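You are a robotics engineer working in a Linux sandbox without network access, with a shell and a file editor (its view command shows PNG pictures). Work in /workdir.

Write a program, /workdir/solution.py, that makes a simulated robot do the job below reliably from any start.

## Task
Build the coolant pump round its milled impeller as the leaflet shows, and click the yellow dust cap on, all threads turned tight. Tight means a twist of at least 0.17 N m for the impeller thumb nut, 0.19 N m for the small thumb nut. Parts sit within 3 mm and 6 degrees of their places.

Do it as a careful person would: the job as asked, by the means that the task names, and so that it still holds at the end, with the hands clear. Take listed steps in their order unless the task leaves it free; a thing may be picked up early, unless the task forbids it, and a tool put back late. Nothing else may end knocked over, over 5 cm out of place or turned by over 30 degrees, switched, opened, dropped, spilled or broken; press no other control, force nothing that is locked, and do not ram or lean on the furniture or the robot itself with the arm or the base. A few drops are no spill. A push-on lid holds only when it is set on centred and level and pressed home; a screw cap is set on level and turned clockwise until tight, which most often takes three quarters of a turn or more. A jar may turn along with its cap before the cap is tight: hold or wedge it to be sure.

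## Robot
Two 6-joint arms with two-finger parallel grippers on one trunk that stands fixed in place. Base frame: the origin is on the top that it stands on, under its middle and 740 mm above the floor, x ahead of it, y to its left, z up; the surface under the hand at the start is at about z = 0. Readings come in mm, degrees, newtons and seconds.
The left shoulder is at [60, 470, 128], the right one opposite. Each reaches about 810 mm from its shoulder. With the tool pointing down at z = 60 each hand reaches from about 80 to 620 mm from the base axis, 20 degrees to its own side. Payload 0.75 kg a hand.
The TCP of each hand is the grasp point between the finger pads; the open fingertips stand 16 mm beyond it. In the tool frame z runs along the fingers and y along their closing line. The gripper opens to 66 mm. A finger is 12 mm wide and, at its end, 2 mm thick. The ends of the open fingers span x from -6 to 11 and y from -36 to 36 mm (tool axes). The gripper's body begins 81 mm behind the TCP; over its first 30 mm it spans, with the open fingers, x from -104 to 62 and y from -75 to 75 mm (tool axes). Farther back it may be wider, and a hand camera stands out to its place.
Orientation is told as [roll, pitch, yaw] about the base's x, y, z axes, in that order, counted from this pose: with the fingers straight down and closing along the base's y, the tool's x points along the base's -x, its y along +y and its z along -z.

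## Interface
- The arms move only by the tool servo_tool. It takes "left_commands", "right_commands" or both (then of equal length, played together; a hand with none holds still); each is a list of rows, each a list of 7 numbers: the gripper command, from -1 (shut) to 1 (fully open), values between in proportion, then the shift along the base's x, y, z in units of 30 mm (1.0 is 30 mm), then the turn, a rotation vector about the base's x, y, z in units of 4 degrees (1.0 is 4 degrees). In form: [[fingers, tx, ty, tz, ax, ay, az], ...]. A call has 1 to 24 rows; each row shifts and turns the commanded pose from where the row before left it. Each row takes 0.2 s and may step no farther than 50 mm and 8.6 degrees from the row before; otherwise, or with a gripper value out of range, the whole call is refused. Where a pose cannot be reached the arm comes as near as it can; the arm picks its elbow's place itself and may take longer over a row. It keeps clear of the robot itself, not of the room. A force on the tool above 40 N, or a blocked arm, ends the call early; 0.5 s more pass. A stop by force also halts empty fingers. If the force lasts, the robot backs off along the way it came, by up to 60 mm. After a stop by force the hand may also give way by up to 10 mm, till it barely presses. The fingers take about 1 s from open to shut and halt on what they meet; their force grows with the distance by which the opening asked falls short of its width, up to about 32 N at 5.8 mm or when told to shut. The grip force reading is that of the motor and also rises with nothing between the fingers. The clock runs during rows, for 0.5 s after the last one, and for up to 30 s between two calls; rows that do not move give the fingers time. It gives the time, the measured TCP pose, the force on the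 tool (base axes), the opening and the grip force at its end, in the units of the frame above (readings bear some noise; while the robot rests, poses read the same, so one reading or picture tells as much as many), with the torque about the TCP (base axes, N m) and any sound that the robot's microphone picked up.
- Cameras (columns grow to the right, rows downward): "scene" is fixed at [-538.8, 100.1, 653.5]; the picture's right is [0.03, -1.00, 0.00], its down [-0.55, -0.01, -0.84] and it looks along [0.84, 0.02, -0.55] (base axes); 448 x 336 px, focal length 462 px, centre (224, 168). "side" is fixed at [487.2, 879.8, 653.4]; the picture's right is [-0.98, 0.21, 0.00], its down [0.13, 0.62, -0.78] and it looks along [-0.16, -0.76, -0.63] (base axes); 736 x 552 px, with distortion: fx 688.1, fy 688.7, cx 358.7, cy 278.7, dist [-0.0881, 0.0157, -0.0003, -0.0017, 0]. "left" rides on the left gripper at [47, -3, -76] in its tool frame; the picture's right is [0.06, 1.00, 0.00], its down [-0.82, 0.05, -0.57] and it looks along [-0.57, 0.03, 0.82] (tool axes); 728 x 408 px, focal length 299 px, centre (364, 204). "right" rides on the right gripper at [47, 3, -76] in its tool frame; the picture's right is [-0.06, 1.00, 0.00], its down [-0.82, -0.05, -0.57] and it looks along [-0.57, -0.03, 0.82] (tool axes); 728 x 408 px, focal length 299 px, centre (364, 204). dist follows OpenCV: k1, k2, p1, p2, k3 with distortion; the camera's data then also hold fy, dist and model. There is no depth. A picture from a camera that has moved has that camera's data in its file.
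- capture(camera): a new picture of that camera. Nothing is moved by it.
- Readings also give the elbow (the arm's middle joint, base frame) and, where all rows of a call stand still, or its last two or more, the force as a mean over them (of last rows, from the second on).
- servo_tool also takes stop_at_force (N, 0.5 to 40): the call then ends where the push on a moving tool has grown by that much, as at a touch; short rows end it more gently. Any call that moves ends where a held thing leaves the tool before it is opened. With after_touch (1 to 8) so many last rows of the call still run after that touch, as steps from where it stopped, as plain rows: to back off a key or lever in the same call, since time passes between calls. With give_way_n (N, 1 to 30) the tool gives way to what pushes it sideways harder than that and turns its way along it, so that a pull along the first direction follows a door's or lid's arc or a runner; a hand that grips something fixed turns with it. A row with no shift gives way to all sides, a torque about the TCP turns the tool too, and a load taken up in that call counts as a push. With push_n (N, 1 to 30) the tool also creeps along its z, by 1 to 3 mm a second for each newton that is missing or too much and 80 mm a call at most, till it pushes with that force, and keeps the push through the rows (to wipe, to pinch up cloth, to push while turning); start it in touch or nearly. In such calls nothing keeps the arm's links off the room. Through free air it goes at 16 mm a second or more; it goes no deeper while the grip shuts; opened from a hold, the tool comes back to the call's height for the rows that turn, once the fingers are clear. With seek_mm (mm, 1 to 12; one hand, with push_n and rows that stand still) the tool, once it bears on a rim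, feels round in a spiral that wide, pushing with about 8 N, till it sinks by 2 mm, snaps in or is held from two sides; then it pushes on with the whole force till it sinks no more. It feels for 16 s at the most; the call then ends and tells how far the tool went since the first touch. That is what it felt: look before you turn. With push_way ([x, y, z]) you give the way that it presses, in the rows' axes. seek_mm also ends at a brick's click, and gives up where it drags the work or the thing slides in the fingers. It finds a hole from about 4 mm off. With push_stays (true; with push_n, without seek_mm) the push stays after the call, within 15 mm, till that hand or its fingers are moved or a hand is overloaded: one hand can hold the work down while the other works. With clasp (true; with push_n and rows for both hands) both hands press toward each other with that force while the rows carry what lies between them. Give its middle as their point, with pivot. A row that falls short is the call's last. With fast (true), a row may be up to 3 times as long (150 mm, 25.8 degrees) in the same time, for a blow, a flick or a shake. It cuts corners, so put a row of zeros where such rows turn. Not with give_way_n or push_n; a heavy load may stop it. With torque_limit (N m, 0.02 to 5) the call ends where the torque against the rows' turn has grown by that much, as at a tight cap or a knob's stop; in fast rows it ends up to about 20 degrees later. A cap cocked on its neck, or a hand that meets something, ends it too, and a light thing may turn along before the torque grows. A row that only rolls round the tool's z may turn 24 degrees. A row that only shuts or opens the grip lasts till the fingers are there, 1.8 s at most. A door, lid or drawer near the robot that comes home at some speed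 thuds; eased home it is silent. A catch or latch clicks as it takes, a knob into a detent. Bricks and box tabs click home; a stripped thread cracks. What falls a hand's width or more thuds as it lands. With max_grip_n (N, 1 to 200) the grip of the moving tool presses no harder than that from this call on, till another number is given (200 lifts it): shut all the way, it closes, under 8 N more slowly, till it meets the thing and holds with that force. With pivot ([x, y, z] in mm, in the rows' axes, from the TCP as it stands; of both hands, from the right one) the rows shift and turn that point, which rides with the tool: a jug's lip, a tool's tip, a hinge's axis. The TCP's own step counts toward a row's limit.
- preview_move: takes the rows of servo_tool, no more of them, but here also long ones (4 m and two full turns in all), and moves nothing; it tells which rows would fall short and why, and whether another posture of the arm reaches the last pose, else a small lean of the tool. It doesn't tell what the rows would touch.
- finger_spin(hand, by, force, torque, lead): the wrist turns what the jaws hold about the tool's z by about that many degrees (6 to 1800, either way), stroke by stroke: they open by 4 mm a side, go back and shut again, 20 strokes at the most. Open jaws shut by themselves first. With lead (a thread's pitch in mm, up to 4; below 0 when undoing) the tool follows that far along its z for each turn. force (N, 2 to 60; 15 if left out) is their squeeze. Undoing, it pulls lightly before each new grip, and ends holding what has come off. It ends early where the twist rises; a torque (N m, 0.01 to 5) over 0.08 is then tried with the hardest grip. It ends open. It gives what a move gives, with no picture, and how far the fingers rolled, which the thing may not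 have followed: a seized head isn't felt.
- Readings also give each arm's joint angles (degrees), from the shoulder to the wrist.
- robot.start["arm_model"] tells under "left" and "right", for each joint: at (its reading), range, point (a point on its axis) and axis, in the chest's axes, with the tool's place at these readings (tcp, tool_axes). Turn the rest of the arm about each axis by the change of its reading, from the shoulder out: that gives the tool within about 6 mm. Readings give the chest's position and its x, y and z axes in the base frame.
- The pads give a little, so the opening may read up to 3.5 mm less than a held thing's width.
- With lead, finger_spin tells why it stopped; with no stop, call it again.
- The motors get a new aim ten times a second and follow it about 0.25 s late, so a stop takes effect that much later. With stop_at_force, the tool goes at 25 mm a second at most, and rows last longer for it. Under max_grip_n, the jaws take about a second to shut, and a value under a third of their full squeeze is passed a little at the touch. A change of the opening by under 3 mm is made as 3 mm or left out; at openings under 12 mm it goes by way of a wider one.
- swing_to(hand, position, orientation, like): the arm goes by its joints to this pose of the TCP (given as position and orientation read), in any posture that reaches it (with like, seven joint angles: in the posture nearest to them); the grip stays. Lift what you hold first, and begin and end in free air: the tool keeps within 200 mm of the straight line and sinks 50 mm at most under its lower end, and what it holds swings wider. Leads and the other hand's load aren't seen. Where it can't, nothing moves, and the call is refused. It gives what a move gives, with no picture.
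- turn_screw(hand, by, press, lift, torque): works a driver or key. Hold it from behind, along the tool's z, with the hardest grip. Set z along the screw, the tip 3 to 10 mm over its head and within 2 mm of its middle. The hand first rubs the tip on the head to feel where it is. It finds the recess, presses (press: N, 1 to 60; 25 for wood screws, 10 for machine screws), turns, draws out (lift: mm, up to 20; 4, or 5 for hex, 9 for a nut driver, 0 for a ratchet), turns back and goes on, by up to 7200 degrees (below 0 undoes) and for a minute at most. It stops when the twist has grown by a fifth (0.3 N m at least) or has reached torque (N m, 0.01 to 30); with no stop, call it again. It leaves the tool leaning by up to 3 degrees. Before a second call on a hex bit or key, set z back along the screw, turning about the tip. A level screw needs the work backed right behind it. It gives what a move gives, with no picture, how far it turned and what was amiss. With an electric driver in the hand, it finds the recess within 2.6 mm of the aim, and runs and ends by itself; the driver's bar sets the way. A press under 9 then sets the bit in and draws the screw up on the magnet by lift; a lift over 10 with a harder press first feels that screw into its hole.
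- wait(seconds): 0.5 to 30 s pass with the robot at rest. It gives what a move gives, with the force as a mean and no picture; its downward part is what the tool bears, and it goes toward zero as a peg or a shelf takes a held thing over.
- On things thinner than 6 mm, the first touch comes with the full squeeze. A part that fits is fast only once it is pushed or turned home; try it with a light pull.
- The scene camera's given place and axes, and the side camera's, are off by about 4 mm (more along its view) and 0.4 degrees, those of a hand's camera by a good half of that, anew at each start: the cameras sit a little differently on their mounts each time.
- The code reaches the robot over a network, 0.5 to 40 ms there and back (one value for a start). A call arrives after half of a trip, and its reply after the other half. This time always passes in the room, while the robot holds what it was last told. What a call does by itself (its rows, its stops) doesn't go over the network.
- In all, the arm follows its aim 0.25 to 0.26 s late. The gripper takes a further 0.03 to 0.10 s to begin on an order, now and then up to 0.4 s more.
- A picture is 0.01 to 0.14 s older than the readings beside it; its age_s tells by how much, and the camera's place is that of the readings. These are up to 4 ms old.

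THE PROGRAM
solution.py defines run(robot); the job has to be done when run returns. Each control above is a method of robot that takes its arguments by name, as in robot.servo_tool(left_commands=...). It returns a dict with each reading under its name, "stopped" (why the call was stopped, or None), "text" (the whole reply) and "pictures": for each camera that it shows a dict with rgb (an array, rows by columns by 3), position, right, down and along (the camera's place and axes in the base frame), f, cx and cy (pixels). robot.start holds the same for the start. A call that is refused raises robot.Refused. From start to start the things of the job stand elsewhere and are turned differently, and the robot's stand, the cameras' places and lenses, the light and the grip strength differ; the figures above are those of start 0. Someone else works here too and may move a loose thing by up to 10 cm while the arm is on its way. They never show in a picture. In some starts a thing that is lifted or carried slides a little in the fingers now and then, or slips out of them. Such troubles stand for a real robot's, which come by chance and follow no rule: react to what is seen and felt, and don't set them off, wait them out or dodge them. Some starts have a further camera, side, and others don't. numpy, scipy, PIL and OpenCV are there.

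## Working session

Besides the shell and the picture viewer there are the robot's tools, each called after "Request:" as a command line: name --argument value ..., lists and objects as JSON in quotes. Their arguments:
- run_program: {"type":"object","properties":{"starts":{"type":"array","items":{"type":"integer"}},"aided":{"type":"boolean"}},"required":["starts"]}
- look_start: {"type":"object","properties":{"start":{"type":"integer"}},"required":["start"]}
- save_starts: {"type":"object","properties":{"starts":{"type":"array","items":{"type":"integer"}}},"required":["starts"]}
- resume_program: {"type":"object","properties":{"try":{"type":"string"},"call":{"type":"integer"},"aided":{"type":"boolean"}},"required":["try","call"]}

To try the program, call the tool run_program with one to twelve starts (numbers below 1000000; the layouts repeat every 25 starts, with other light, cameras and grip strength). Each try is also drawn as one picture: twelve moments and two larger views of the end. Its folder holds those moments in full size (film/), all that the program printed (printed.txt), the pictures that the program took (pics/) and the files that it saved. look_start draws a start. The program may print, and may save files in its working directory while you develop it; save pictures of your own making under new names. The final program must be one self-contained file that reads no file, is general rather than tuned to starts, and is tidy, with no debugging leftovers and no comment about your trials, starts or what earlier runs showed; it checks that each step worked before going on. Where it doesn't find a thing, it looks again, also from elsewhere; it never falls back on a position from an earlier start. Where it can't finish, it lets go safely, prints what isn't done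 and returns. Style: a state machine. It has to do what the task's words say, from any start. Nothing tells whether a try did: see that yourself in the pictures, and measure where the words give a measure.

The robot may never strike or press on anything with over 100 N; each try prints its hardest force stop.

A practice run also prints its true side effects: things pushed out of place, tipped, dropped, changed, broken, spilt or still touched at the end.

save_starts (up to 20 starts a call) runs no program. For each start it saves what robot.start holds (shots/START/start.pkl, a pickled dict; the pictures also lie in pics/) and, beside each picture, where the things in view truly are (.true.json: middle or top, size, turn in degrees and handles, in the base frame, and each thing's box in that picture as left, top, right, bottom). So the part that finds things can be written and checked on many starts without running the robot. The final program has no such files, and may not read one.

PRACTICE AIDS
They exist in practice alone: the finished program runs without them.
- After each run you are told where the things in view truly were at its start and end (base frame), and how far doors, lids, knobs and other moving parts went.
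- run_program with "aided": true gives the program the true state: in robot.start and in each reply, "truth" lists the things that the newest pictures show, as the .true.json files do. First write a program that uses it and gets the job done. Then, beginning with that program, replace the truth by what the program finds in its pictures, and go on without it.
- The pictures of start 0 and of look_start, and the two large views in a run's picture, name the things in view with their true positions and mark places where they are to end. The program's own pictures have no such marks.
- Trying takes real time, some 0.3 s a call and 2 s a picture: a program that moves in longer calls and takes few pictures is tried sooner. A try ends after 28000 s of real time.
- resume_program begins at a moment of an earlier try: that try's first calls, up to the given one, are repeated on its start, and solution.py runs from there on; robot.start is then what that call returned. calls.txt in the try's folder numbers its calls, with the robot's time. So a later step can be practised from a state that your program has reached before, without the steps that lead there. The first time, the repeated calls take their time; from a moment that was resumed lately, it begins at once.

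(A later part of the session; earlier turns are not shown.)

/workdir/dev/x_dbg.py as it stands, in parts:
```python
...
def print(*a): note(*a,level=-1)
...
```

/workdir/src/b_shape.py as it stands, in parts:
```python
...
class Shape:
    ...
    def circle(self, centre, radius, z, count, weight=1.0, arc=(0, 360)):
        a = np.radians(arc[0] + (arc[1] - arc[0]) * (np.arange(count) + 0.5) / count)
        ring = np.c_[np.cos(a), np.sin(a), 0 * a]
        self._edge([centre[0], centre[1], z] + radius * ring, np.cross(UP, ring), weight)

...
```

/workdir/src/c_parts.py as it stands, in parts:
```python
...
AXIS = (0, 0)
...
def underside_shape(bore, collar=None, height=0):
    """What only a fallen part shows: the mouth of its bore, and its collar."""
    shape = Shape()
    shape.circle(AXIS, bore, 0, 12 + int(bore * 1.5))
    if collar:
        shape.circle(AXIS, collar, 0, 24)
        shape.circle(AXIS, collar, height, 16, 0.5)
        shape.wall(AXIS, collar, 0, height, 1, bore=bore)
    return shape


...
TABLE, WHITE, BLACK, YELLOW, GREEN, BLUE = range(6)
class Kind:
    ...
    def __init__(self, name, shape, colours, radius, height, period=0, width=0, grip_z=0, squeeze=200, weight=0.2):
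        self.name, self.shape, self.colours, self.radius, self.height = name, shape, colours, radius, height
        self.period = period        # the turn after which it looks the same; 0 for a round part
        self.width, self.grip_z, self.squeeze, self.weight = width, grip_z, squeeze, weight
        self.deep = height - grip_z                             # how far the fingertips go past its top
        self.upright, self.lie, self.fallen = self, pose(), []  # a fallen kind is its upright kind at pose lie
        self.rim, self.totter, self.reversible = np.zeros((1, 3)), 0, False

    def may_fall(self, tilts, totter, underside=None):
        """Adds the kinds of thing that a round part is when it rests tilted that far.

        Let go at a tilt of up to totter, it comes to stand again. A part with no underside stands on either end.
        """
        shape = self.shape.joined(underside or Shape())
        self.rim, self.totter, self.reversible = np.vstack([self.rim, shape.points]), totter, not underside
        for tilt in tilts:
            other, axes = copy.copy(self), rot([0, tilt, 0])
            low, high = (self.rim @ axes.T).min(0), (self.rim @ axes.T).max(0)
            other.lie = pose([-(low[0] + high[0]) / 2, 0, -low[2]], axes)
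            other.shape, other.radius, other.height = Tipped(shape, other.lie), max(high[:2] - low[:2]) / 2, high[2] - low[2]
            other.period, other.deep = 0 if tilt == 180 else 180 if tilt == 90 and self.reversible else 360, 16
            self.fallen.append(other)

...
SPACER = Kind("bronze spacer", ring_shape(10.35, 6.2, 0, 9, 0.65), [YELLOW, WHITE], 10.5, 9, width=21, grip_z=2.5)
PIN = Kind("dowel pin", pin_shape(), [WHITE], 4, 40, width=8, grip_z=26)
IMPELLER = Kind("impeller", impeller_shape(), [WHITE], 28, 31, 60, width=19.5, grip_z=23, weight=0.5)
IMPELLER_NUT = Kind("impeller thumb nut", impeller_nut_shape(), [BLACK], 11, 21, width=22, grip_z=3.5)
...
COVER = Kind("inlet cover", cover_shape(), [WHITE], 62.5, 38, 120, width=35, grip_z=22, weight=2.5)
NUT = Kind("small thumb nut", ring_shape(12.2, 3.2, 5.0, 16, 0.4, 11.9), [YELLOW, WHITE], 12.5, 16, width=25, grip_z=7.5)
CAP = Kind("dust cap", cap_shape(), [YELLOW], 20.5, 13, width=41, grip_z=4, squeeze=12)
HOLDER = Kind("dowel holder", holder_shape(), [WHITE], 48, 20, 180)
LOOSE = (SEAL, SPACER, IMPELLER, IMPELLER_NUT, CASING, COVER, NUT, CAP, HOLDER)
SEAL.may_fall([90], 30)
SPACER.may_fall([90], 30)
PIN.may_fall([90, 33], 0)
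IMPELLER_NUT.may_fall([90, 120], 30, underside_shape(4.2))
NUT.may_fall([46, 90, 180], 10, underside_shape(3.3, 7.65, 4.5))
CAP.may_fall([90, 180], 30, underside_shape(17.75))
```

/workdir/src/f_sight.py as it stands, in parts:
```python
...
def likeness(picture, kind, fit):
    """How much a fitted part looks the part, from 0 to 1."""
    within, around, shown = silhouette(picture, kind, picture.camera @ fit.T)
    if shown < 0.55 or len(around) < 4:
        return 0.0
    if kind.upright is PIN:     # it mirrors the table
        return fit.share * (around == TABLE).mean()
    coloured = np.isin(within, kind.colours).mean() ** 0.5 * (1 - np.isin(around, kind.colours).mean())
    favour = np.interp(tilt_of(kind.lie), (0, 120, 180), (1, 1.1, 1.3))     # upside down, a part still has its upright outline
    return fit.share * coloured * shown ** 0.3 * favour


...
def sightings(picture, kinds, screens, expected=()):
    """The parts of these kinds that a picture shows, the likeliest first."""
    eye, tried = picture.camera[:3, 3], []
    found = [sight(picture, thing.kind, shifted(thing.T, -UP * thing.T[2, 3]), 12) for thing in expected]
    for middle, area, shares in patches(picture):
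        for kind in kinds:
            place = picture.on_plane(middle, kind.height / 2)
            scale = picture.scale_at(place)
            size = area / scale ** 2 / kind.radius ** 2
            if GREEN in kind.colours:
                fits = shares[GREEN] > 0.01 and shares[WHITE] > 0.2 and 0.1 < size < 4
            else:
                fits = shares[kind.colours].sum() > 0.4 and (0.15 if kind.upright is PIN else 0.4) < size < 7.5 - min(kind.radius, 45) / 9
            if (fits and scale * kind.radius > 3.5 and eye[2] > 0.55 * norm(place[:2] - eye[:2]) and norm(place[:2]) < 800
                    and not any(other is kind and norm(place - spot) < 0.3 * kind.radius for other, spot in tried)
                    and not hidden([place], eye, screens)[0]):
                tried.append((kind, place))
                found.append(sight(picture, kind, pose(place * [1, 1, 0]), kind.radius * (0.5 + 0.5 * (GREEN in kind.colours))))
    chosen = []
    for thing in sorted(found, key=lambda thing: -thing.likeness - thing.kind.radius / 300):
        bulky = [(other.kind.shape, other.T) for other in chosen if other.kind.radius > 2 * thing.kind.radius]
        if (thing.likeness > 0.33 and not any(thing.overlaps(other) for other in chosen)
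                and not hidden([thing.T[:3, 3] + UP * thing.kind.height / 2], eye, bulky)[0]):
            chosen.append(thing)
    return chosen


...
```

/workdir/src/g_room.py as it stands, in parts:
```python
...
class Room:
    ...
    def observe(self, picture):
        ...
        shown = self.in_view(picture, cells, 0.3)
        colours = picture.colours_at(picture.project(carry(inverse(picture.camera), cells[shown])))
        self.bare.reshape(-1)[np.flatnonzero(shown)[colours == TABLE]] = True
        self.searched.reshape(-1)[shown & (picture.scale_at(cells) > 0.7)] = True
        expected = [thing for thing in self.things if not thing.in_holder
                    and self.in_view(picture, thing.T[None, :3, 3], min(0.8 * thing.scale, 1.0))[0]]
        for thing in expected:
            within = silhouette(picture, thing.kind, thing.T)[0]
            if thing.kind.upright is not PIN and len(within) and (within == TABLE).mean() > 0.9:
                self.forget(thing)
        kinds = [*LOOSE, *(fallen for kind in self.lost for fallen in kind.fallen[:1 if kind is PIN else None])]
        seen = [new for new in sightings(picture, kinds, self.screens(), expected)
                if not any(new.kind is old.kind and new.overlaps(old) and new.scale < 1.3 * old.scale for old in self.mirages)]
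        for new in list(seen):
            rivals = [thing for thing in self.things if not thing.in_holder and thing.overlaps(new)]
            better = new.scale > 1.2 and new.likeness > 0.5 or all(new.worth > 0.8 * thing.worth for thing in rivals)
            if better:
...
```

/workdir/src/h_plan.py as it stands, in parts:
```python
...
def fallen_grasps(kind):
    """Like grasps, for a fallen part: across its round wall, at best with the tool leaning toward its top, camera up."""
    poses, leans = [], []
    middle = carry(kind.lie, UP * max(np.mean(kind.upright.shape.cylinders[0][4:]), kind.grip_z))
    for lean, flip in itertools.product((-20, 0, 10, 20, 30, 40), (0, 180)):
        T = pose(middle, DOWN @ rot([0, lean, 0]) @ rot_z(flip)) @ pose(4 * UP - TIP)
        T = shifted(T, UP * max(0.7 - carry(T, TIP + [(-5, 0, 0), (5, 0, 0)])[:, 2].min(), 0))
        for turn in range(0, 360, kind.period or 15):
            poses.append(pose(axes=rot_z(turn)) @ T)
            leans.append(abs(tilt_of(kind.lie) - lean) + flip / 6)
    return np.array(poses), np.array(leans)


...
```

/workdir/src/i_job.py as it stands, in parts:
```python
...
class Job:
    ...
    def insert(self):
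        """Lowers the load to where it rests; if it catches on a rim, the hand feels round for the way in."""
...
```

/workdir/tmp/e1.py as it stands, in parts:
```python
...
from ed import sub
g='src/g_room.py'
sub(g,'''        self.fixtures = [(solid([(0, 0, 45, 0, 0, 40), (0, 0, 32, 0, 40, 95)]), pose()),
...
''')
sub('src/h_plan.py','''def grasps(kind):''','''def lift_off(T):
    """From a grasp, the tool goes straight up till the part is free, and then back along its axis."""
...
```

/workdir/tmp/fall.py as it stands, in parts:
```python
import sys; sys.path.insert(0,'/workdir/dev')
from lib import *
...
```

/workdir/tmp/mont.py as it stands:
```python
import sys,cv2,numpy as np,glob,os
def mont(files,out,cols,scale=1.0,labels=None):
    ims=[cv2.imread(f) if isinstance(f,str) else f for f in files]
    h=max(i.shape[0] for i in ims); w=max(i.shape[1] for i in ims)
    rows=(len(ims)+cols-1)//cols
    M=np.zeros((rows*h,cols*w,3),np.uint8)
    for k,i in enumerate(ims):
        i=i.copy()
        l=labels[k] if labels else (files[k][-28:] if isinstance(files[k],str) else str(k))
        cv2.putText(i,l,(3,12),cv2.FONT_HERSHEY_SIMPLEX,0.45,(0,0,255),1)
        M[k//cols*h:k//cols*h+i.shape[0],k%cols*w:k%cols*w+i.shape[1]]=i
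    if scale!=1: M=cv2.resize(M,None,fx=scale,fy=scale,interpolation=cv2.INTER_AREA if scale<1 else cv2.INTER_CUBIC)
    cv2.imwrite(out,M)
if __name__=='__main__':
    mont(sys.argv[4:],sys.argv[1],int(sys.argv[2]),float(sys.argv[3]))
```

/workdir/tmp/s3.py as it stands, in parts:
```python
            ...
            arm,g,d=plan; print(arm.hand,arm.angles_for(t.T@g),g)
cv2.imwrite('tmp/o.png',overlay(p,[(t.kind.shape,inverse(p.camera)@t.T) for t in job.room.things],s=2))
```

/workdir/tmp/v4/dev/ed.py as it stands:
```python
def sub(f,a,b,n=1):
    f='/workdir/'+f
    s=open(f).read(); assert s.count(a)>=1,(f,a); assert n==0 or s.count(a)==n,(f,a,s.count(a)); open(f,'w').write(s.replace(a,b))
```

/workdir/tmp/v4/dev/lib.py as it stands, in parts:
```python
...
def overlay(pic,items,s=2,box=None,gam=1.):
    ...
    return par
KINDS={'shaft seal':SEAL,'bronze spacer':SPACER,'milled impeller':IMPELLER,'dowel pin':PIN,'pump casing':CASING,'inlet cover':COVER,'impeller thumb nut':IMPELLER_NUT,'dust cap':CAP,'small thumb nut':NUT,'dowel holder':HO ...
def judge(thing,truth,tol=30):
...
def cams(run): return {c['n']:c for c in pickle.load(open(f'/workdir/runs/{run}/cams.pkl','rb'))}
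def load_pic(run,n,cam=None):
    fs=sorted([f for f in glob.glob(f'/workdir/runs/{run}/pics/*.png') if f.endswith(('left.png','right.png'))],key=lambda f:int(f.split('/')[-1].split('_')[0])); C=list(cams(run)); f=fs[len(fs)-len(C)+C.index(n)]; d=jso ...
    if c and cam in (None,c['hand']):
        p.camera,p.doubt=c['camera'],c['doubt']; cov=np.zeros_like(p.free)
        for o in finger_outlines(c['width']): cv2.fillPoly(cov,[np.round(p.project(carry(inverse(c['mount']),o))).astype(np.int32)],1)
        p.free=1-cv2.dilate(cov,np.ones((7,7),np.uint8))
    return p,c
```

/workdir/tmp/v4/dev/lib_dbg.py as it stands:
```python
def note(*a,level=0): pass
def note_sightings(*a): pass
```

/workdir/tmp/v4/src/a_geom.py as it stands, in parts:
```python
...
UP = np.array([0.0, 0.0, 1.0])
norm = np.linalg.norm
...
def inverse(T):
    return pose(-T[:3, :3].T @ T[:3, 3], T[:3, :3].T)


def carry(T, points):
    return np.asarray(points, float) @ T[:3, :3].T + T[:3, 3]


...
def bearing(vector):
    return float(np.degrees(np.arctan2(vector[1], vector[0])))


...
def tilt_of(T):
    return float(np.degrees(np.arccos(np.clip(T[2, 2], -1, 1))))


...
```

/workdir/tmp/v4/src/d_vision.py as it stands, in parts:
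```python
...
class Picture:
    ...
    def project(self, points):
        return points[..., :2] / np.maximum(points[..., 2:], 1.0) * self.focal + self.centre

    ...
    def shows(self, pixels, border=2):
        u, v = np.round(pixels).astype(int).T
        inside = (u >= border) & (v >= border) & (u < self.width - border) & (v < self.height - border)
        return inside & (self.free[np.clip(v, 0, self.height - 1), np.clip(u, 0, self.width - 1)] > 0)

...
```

View /workdir/runs/033_start409/film.png

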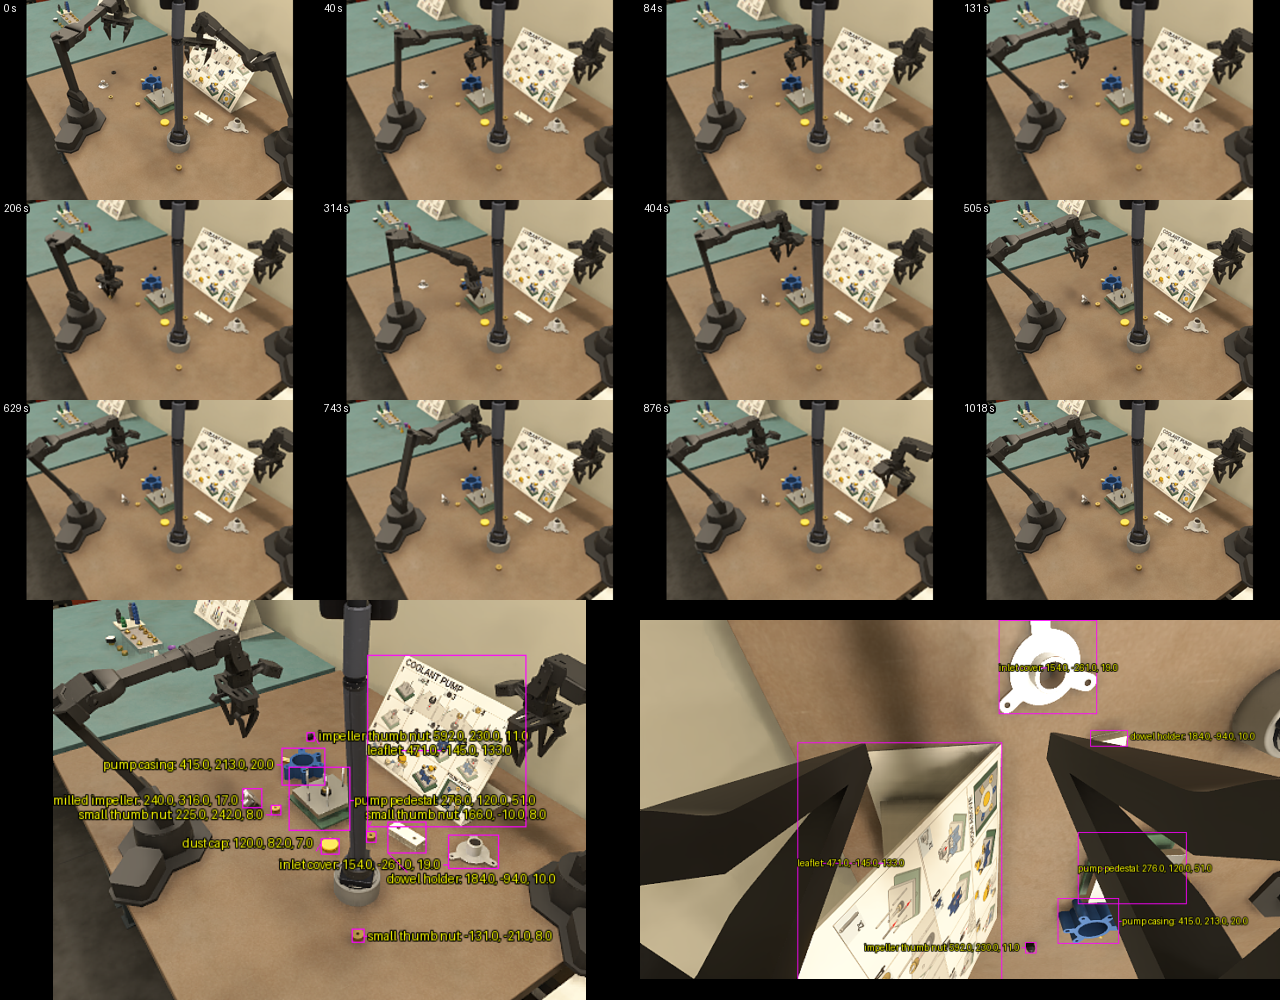

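```bash
cd /workdir; W=200 dev/lg 033_start409 1 | awk '/next_step impeller t/{f=1} f' | head -70; grep -h "offsets\|== find_pedestal" runs/033_*/log.txt | cut -c1-120; grep -c "pedestal False" runs/033_*/log.txt
```

```text
[326] == next_step impeller t=0
[326] == find impeller t=0
[326] == approach impeller t=0
[326]  plan left lean 0 direct True cost 3 [  2.9   0.  129.2  -4.7  46.9  26.4] [347.7 483.6  -1.2]
[329]   sees impeller-impeller 351,488 0.85/1.7
[329]  plan left lean 0 direct True cost -0 [  3.9   0.5 128.5  -4.7  47.1  24.5] [350.5 488.3  -0.7]
[330] == pick impeller t=0
[334]   spot share 0.72 [ 0.   0.2  0.1  0.   0.  -0.4]
[338]   at grasp [ 0.1  0.5 -0.2  0.5 -0.1 -0.1]
[340]   load share 0.87 [ 0.2 -0.3 -0.1  0.1  0.   0.1] w 18.20
[342]   stopped: stopped in row 1 (left hand): the held thing left the tool; the commanded pose is now the measured one
[342] Trouble: the impeller has slipped out of the fingers
[342] == recover impeller t=334
[345] == carry_on impeller t=338
[345] == find impeller t=338
[345] == search impeller t=338
[348]   sees inlet-cover 161,-257 0.74/0.4, dowel-holder 181,-100 0.77/0.3, casing-casing 410,203 0.69/0.3, small-nut -132,-27 0.85/0.4, small-nut 221,234 0.84/0.3, small-nut 163,-16 0.84/0.3, dust-ca
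[348] == find impeller t=0
[348] == approach impeller t=0
[348]  plan left lean 0 direct True cost 3 [  1.6   2.9 125.2  -4.7  48.  -24. ] [366.6 474.1  -0.2]
[352]   sees impeller-impeller 358,493 0.86/1.7
[352]  plan left lean 0 direct True cost 2 [  4.6   1.8 126.9  -4.7  47.4  25.1] [358.  492.6  -0.9]
[355]   sees impeller-impeller 358,493 0.86/1.7
[355]  plan left lean 0 direct True cost -1 [  4.7   1.8 126.9  -4.7  47.5  24.8] [358.  493.1  -0.8]
[356] == pick impeller t=0
[360]   spot share 0.72 [ 0.2 -0.1  0.3  0.1 -0.  -1.3]
[364]   at grasp [-0.1  0.3 -0.4  0.4  0.1 -0.9]
[366]   load share 0.85 [-0.1  0.3  0.1 -0.  -0.   0.1] w 18.20
[369]   load share 0.63 [ 0.  -0.   0.1 -0.1 -0.  -0. ] w 18.20
[369] == align impeller t=0
[369]   overview [59.1 57.1 97.4 76.4 58.1 45.5 78.1 49.3]
[371] SOUND ['heard: thud']
[371]   stopped: stopped in row 13 (left hand): the held thing left the tool; the commanded pose is now the measured one
[371] Trouble: the impeller has slipped out of the fingers
[371] == recover impeller t=365
[374] == carry_on impeller t=368
[374] == check impeller t=368
[375]   pedestal True share 0.71 n 159 [ 0.2 -0.1  0.2 -0.2 -0.1 -0. ]
[375]  CHECK impeller share 0.12 n 66 [-0.1  0.1 -0.1 -0.2 -0.1 -0.1] seat 0.12 others 0.09
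[378]   pedestal True share 0.73 n 219 [ 0.2  0.2  0.3 -0.   0.  -0. ]
[378]  CHECK impeller share 0.16 n 72 [-0.2 -0.3 30.4 -0.1 -0.8  0.1] seat 0.06 others 0.16
[381]   pedestal True share 0.70 n 213 [ 0.7 -0.4 -0.2 -0.2  0.   0. ]
[381]  CHECK impeller share 0.10 n 59 [-0.4 -0.5 -0.3  0.7 -0.5 -0. ] seat 0.10 others 0.19
[385]   pedestal True share 0.75 n 217 [-0.7  0.1  0.3 -0.  -0.1 -0.1]
[385]  CHECK impeller share 0.07 n 58 [-0.1  0.3 -0.1 -0.4 -0.2 -0. ] seat 0.07 others 0.14
[385] == find impeller t=0
[385] == search impeller t=0
[388]   sees inlet-cover 161,-257 0.74/0.4, dowel-holder 181,-100 0.78/0.3, casing-casing 411,204 0.69/0.3, small-nut -132,-27 0.86/0.4, small-nut 221,234 0.84/0.3, small-nut 163,-16 0.82/0.3, dust-ca
[392]   sees casing-casing 406,220 0.83/0.7, dust-cap 114,85 0.86/1.1, small-nut 216,247 0.74/1.0, small-nut 161,-5 0.73/0.9, impeller-nut 584,242 0.61/0.6
[395]   sees casing-casing 405,221 0.81/0.9, dowel-holder 180,-87 0.79/1.0, small-nut 161,-5 0.80/1.1, impeller-nut 583,242 0.63/0.7
[401]   sees dowel-holder 178,-89 0.93/1.0, casing-casing 405,219 0.81/0.6, small-nut 159,-6 0.73/0.9
[407]   sees impeller-nut 582,241 0.64/1.0
[411]   sees 
[418]   sees dowel-holder 177,-89 0.84/0.8, inlet-cover 157,-246 0.77/1.0, dust-cap 112,84 0.89/0.7, small-nut 158,-7 0.79/0.7, dowel-holder 386,-306 0.44/0.9
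[425]   sees 
[432]   sees dust-cap 114,85 0.87/0.9, small-nut 217,246 0.82/0.7, small-nut 161,-5 0.78/1.1, small-nut -134,-21 0.74/1.0
[438]   sees 
[442]   sees casing-casing 405,220 0.76/1.1, impeller-nut 582,241 0.59/0.9
[448]   sees small-nut -138,-18 0.78/0.8, small-nut 157,-2 0.73/0.6
[454]   sees casing-casing 406,221 0.76/1.1, small-nut 161,-3 0.73/1.0, impeller-nut 584,242 0.64/1.0
[457]   sees 
[461]   sees dust-cap 115,82 0.89/1.1, small-nut -137,-28 0.78/0.7
[464]   sees casing-casing 405,221 0.85/0.8, dust-cap 113,85 0.85/0.6, small-nut 216,249 0.69/0.8, impeller-nut 583,241 0.58/0.9, small-nut 161,-4 0.54/0.6
[467]   sees dust-cap 113,83 0.81/0.5, small-nut 215,247 0.77/0.7
[474]   sees 
[474] == search impeller t=0
[478]   sees inlet-cover 161,-257 0.75/0.4, dowel-holder 181,-100 0.78/0.3, casing-casing 410,203 0.70/0.3, small-nut -132,-27 0.86/0.4, small-nut 221,234 0.84/0.3, small-nut 163,-16 0.81/0.3, dust-ca
[482]   sees casing-casing 404,221 0.83/0.7, dust-cap 113,87 0.77/0.9, small-nut 215,249 0.67/1.0, impeller-nut 581,243 0.62/0.6
[488]   sees dust-cap 115,85 0.84/0.9, small-nut 161,-6 0.82/1.0, small-nut 217,245 0.81/0.7, small-nut -134,-21 0.72/1.0
[494]   sees small-nut 214,248 0.76/1.0, impeller-nut 581,242 0.64/0.6, small-nut 419,261 0.35/0.7
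0 [0] == find_pedestal shaft seal t=0
0 [18] offsets left [ 0.  -0.2  0.2 -0.6 -0.  -3.5] [ 274.1  119.4 -135.2]
0 [31] offsets right [-1.5 -0.3  0.   3.5  1.5 -1.5] [ 275.3  120.8 -135. ]
0 [0] == find_pedestal shaft seal t=0
0 [18] offsets left [ 0.  -0.1  0.3 -0.6  1.9 -4. ] [ 267.7   49.5 -135.1]
0 [31] offsets right [-0.  -0.1  0.   2.  -1.4  2.8] [ 274.7   52.7 -134.1]
0 [0] == find_pedestal shaft seal t=0
0 [18] offsets left [ 0.   0.2  0.1  1.6  0.1 -0.4] [ 278.5   52.4 -134.7]
0 [31] offsets right [-1.4 -0.1 -0.1  2.7  1.7 -3.6] [ 275.    50.3 -135.1]
0 [0] == find_pedestal shaft seal t=0
0 [18] offsets left [-0.   0.1  0.4  2.4  0.7 -3.4] [ 242.2   16.1 -134.3]
0 [31] offsets right [ 0.4  0.1 -0.2  0.3 -0.9 -0.8] [ 241.6   15.4 -134.3]
0 [0] == find_pedestal shaft seal t=0
0 [18] offsets left [-0.   0.2  0.3  3.9 -1.2  1.4] [ 286.9   57.1 -133.7]
0 [31] offsets right [-0.4  0.2 -0.2  0.5  0.2  1.2] [ 277.1   50.3 -135. ]
0 [0] == find_pedestal shaft seal t=0
0 [27] == find_pedestal shaft seal t=0
0 [50] == find_pedestal shaft seal t=0
0 [73] == find_pedestal shaft seal t=0
0 [96] == find_pedestal shaft seal t=0
0 [110] offsets left [ 0.2 -0.1  0.5  4.2  3.3  1.4] [ 271.9  128.5 -133.3]
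0 [123] offsets right [-1.4 -0.5 -0.2  5.6  1.2  0.1] [ 267.9  126.1 -133.9]
0 [0] == find_pedestal shaft seal t=0
0 [18] offsets left [ 0.  -0.1  0.2 -0.1 -1.4 -2.7] [ 279.6   48.8 -135.3]
0 [31] offsets right [-1.3  0.  -0.   1.5  1.5 -0.6] [ 277.7   47.6 -135.5]
0 [0] == find_pedestal shaft seal t=0
0 [18] offsets left [ 0.  -0.2 -0.  -1.4 -0.3 -0.7] [ 274.1  118.3 -135.9]
0 [31] offsets right [-1.1 -0.  -0.1  2.4 -0.5 -1.3] [ 280.   121.5 -134.8]
0 [0] == find_pedestal shaft seal t=0
0 [18] offsets left [ 0.  -0.   0.2 -1.4  0.5 -0.2] [ 270.3   46.4 -135.5]
0 [31] offsets right [-0.7 -0.1  0.1  2.2  0.6  1.5] [ 274.9   49.8 -134.9]
0 [0] == find_pedestal shaft seal t=0
0 [18] offsets left [ 0.1 -0.2  0.3 -0.1 -0.1 -2.1] [ 275.4   49.9 -135.1]
0 [31] offsets right [-0.4  0.2  0.1  1.4 -0.5  3.8] [ 277.3   50.3 -134.8]
0 [0] == find_pedestal shaft seal t=0
0 [18] offsets left [-0.   0.   0.3  2.9  1.2  1. ] [311.4  85.9 -89.2]
0 [31] offsets right [-0.2  0.1 -0.   1.1  0.2 -2.2] [308.5  82.7 -89.6]
0 [0] == find_pedestal shaft seal t=0
0 [18] offsets left [ 0.2 -0.3  0.3 -2.9 -1.5  2.6] [ 274.6  115.4 -135.8]
0 [31] offsets right [ 0.1  0.1  0.1 -1.1 -0.5 -2.3] [ 279.5  117.9 -134.9]
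runs/033_start401/log.txt:0
runs/033_start402/log.txt:0
runs/033_start404/log.txt:0
runs/033_start406/log.txt:0
runs/033_start407/log.txt:0
runs/033_start409/log.txt:19
runs/033_start410/log.txt:0
runs/033_start411/log.txt:0
runs/033_start412/log.txt:0
runs/033_start413/log.txt:2
runs/033_start416/log.txt:0
runs/033_start417/log.txt:0
```

```bash
cd /workdir; cat > tmp/s4.py <<'E'
import sys,re,os; sys.path.insert(0,'/workdir/dev')
from lib import *
ims=[]
for run,n0 in [('033_start409',385)]:
    C=cams(run)
    for n,c in C.items():
        if n<n0: continue
        t=[t for t in c['truth'] or [] if t['name']=='milled impeller']
        if not t: continue
        t=t[0]; X=np.array(t['centre'])+[-10,9,0]; q=carry(inverse(c['camera']),X)
        if q[2]<60 or q[2]>330: continue
        p,_=load_pic(run,n); uv=p.project(q)
        if not p.shows(uv[None],30)[0]: continue
        if not ims: print(t)
        r=int(50*299/q[2]); im=cv2.getRectSubPix(p.rgb[:,:,::-1].copy(),(2*r,2*r),tuple(map(float,uv))); im=cv2.resize(im,(320,320),interpolation=cv2.INTER_CUBIC)
        cv2.putText(im,f'{n} {299/q[2]:.1f}',(3,14),0,.5,(0,0,255)); ims.append(im)
print(len(ims)); ims=ims[:15]; ims+=[ims[0]*0]*(-len(ims)%5)
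cv2.imwrite('tmp/o.png',np.vstack([np.hstack(ims[i:i+5]) for i in range(0,len(ims),5)]))
E
python3 tmp/s4.py; cat tmp/fall.py tmp/f3.py
```

```text
{'name': 'milled impeller', 'centre': [240.0, 316.0, 17.0], 'size': [56.0, 56.0, 31.0], 'yaw': -119.0, 'tilt': 124, 'foot_top_z': [-24.0, 59.0]}
19
import sys; sys.path.insert(0,'/workdir/dev')
from lib import *
def falls():
    out=[]
    for run in ['030_start0','030_start4','030_start14','030_start16']:
        L=open(f'/workdir/runs/{run}/log.txt').read().splitlines(); C=cams(run)
        for l in L:
            if 'FELL' in l:
                n=int(l.split()[1][1:-1]); d=eval(l[l.index('{'):])
                ns=[k for k in C if k>n][:3]
                out.append((run,n,d,ns))
    return out
def crop(p,c,half=28,size=240):
    uv=p.project(carry(inverse(p.camera),c)); s=p.scale_at(np.array(c,float)); h=half*s
    M=np.array([[size/2/h,0,size/2-uv[0]*size/2/h],[0,size/2/h,size/2-uv[1]*size/2/h]])
    return cv2.warpAffine(p.rgb[:,:,::-1],M,(size,size),flags=cv2.INTER_CUBIC)
if __name__=='__main__':
    for name,keys in (('pin',['pin']),('nut',['small']),('misc',['seal','spacer']),('misc2',['cap','impeller'])):
        ims=[]
        for run,n,d,ns in falls():
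            if any(k in d['name'] for k in keys) and (d['tilt'] or name=='pin'):
                for k in ns[:3] if name!='nut' else ns[1:]:
                    p,c=load_pic(run,k); im=crop(p,d['centre'],45 if name=='pin' or 'milled' in d['name'] else 28)
                    cv2.putText(im,f"{run[9:]} {k} t{d['tilt']}",(2,14),0,.5,(0,0,255),1); ims.append(im)
        while len(ims)%6: ims.append(ims[0]*0)
        cv2.imwrite(f'/workdir/tmp/f_{name}.png',np.vstack([np.hstack(ims[i:i+6]) for i in range(0,len(ims),6)]))
import sys; sys.path.insert(0,'/workdir/tmp')
from fall import *
# likeness of every variant on every fallen/upright sample
for run,n,d,ns in sorted(falls(),key=lambda f:(f[2]['name'],f[2]['tilt'])):
    K=KINDS[d['name']]
    if not K.fallen or K is PIN: continue
    for k in ns:
        p,c=load_pic(run,k); P=np.array(d['centre'],float)
        if not p.shows(p.project(carry(inverse(p.camera),P[None])),20)[0]: continue
        t0=time.time(); r=[sight(p,v,pose(P*[1,1,0]),8) for v in [K]+K.fallen]
        print(d['name'][:12],d['tilt'],run[9:],k,f'{p.scale_at(P):.1f}',' '.join(f"{round(tilt_of(t.kind.lie))}:{t.likeness:.2f}" for t in r),'OK' if abs(tilt_of(max(r,key=lambda t:t.likeness).kind.lie)-d['tilt'])<5 else '--',f'{time.time()-t0:.1f}s')
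```

View /workdir/tmp/o.png

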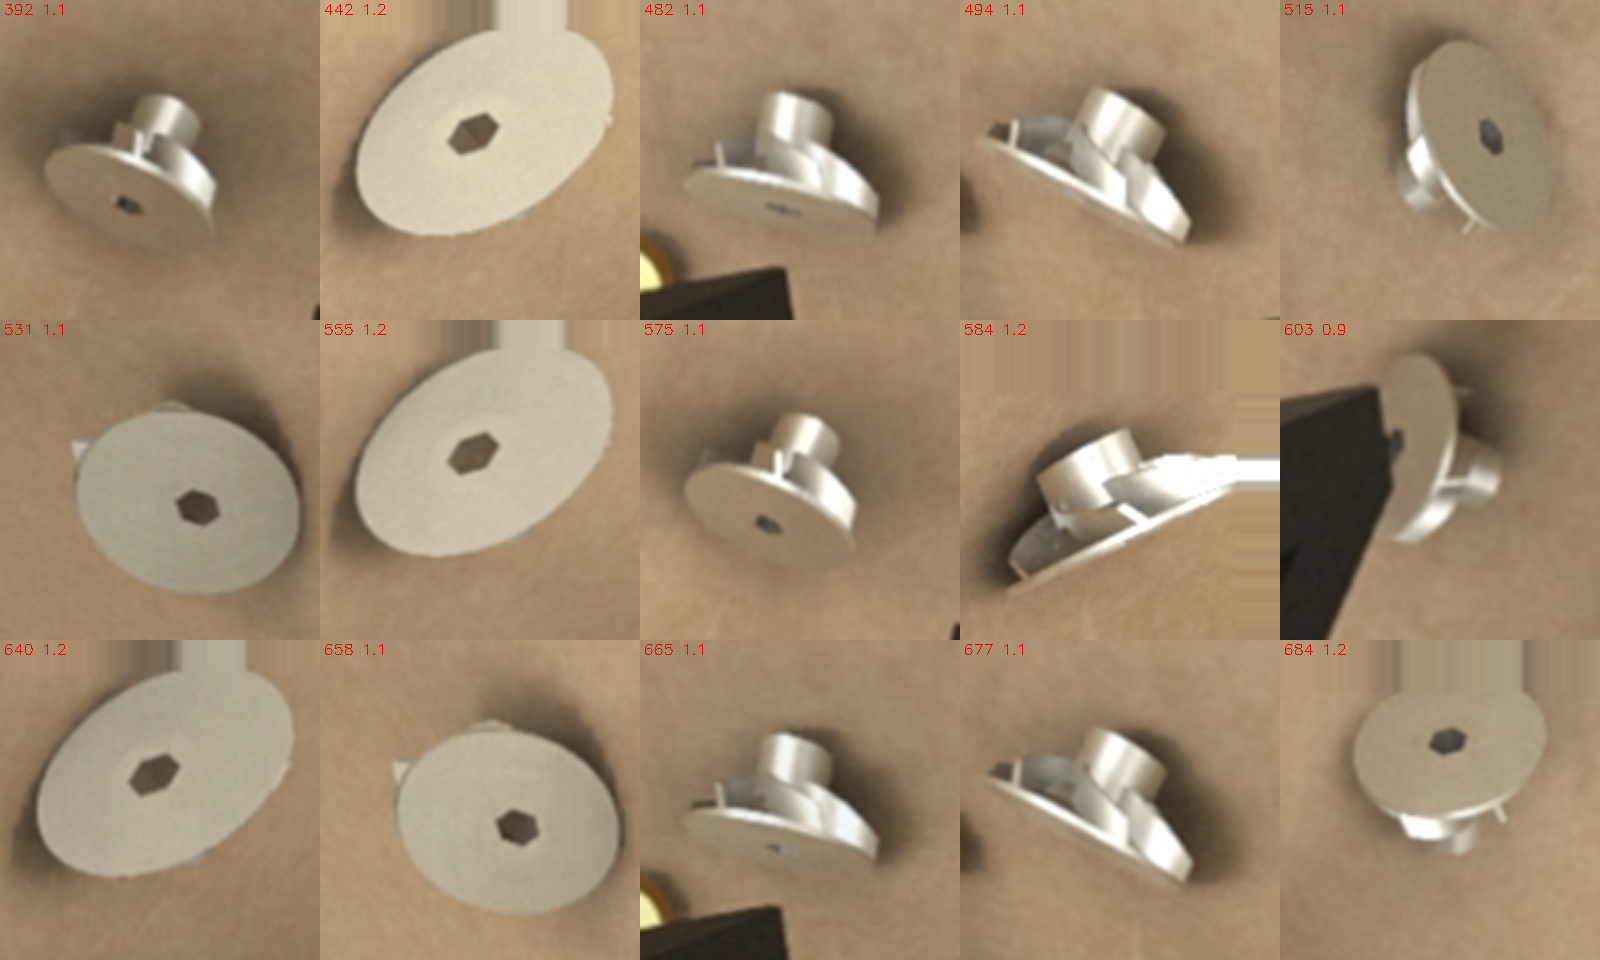

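```bash
cd /workdir; cat > tmp/e.py <<'E'
import sys; sys.path.insert(0,'/workdir/dev')
from ed import sub
sub('src/c_parts.py','''        self.rim, self.totter, self.reversible = np.zeros((1, 3)), 0, False

    def may_fall(self, tilts, totter, underside=None):
        """Adds the kinds of thing that a round part is when it rests tilted that far.

        Let go at a tilt of up to totter, it comes to stand again. A part with no underside stands on either end.
        """''','''        self.rim, self.totter, self.reversible, self.mirrors = np.zeros((1, 3)), 0, False, False

    def may_fall(self, tilts, grip_z, totter, underside=None, mirrors=False):
        """Adds the kinds of thing that a round part is when it rests tilted that far; then it may mirror the table.

        Let go at a tilt of up to totter, it comes to stand again. A part with no underside stands on either end.
        """''')
sub('src/c_parts.py','''            other.period, other.deep = 0 if tilt == 180 else 180 if tilt == 90 and self.reversible else 360, 16
''','''            other.period = 0 if tilt == 180 else 180 if tilt == 90 and self.reversible else 360
            other.grip_z, other.deep, other.mirrors = grip_z, 16, mirrors
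''')
sub('src/c_parts.py','''SEAL.may_fall([90], 30)
SPACER.may_fall([90], 30)
PIN.may_fall([90, 33], 0)
IMPELLER_NUT.may_fall([90, 120], 30, underside_shape(4.2))
NUT.may_fall([46, 90, 180], 10, underside_shape(3.3, 7.65, 4.5))
CAP.may_fall([90, 180], 30, underside_shape(17.75))
''','''SEAL.may_fall([90], 4.5, 30)
SPACER.may_fall([90], 4.5, 30)
PIN.may_fall([90, 33], 26, 0, mirrors=True)
IMPELLER.may_fall([122, 126], 27, 30, underside_shape(5.6, 28), mirrors=True)
IMPELLER_NUT.may_fall([90, 120], 5.8, 30, underside_shape(4.2))
NUT.may_fall([46, 90, 180], 10.5, 10, underside_shape(3.3, 7.65, 4.5))
CAP.may_fall([90, 180], 6, 30, underside_shape(17.75))
''')
sub('src/c_parts.py','''        shape.circle(AXIS, collar, 0, 24)
        shape.circle(AXIS, collar, height, 16, 0.5)''','''        shape.circle(AXIS, collar, 0, 16 + int(collar))
    if height:
        shape.circle(AXIS, collar, height, 16, 0.5)''')
sub('src/h_plan.py','''    poses, leans = [], []
    middle = carry(kind.lie, UP * max(np.mean(kind.upright.shape.cylinders[0][4:]), kind.grip_z))
''','''    poses, leans, middle = [], [], carry(kind.lie, UP * kind.grip_z)
''')
sub('src/f_sight.py','''    if kind.upright is PIN:     # it mirrors the table
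''','''    if kind.mirrors:
''')
sub('src/f_sight.py','(0.15 if kind.upright is PIN else 0.4)','(0.15 if kind.mirrors else 0.4)')
sub('src/f_sight.py','kind.radius * (0.5 + 0.5 * (GREEN in kind.colours))','kind.radius * (0.5 + 0.5 * (GREEN in kind.colours or kind.mirrors))')
sub('src/g_room.py','if thing.kind.upright is not PIN and len(within)','if not thing.kind.mirrors and len(within)')
E
python3 tmp/e.py; cat > tmp/s5.py <<'E'
import sys,re,os; sys.path.insert(0,'/workdir/dev')
from lib import *
ims=[]
for run,n0,off in [('033_start409',385,[-10,9,0]),('030_start0',0,[0,0,0])]:
    C=cams(run); k=0
    for n,c in C.items():
        if n<n0: continue
        t=[t for t in c['truth'] or [] if t['name']=='milled impeller']
        if not t or not t[0]['tilt']>50: continue
        t=t[0]; X=np.array(t['centre'])+off; q=carry(inverse(c['camera']),X)
        if q[2]<60 or q[2]>500: continue
        p,_=load_pic(run,n); uv=p.project(q)
        if not p.shows(uv[None],30)[0]: continue
        k+=1
        if k>11: break
        t0=time.time(); f=sightings(p,[IMPELLER,HOLDER,NUT,SPACER,COVER,*IMPELLER.fallen],[])
        f=[x for x in f if norm(x.T[:2,3]-X[:2])<50 or x.kind.upright is IMPELLER]
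        print(run,n,t['tilt'],f'{299/q[2]:.1f}',[(x.kind.name,round(tilt_of(x.kind.lie)),x.T[:2,3].round(),round(bearing(x.T[:3,0])),round(x.likeness,2)) for x in f],round(time.time()-t0,1))
        im=overlay(p,[(x.kind.shape,inverse(p.camera)@x.T) for x in f],s=3); r=int(50*299/q[2]*3); im=cv2.getRectSubPix(im,(2*r,2*r),tuple(map(float,uv*3))); im=cv2.resize(im,(300,300),interpolation=cv2.INTER_AREA)
        cv2.putText(im,f'{n} {299/q[2]:.1f}',(3,14),0,.5,(0,0,255)); ims.append(im)
print(len(ims)); ims=ims[:20]; ims+=[ims[0]*0]*(-len(ims)%5)
cv2.imwrite('tmp/o.png',np.vstack([np.hstack(ims[i:i+5]) for i in range(0,len(ims),5)]))
E
python3 tmp/s5.py
```

```text
033_start409 392 124 1.1 [('impeller', 122, array([232., 318.]), 128, np.float64(0.57))] 1.1
033_start409 432 124 0.7 [('impeller', 122, array([233., 318.]), 127, np.float64(0.83)), ('impeller', 126, array([449.,  -3.]), 122, np.float64(0.33))] 2.0
033_start409 442 124 1.2 [('impeller', 122, array([232., 318.]), 127, np.float64(0.87))] 1.0
033_start409 467 124 0.8 [('impeller', 126, array([234., 319.]), 128, np.float64(0.63)), ('impeller', 126, array([ 98., 685.]), -44, np.float64(0.4))] 2.3
033_start409 482 124 1.1 [('impeller', 122, array([231., 319.]), 128, np.float64(0.52))] 1.2
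033_start409 488 124 0.7 [('impeller', 122, array([233., 317.]), 128, np.float64(0.82))] 2.0
033_start409 494 124 1.1 [('impeller', 126, array([230., 318.]), 126, np.float64(0.47))] 1.1
033_start409 515 124 1.1 [('impeller', 126, array([233., 316.]), 133, np.float64(0.48))] 1.4
033_start409 531 124 1.1 [('impeller', 122, array([233., 319.]), 128, np.float64(0.78))] 2.8
033_start409 555 124 1.2 [('impeller', 122, array([232., 318.]), 128, np.float64(0.86))] 0.8
033_start409 568 124 0.8 [('impeller', 126, array([236., 320.]), 128, np.float64(0.58)), ('impeller', 126, array([ 94., 680.]), -44, np.float64(0.38))] 2.3
030_start0 435 124 1.6 [('impeller', 122, array([315., 386.]), -60, np.float64(0.67))] 1.8
030_start0 439 124 2.2 [('impeller', 122, array([314., 387.]), -60, np.float64(0.68))] 0.5
030_start0 443 124 2.2 [('impeller', 122, array([314., 387.]), -60, np.float64(0.79))] 1.0
14
```

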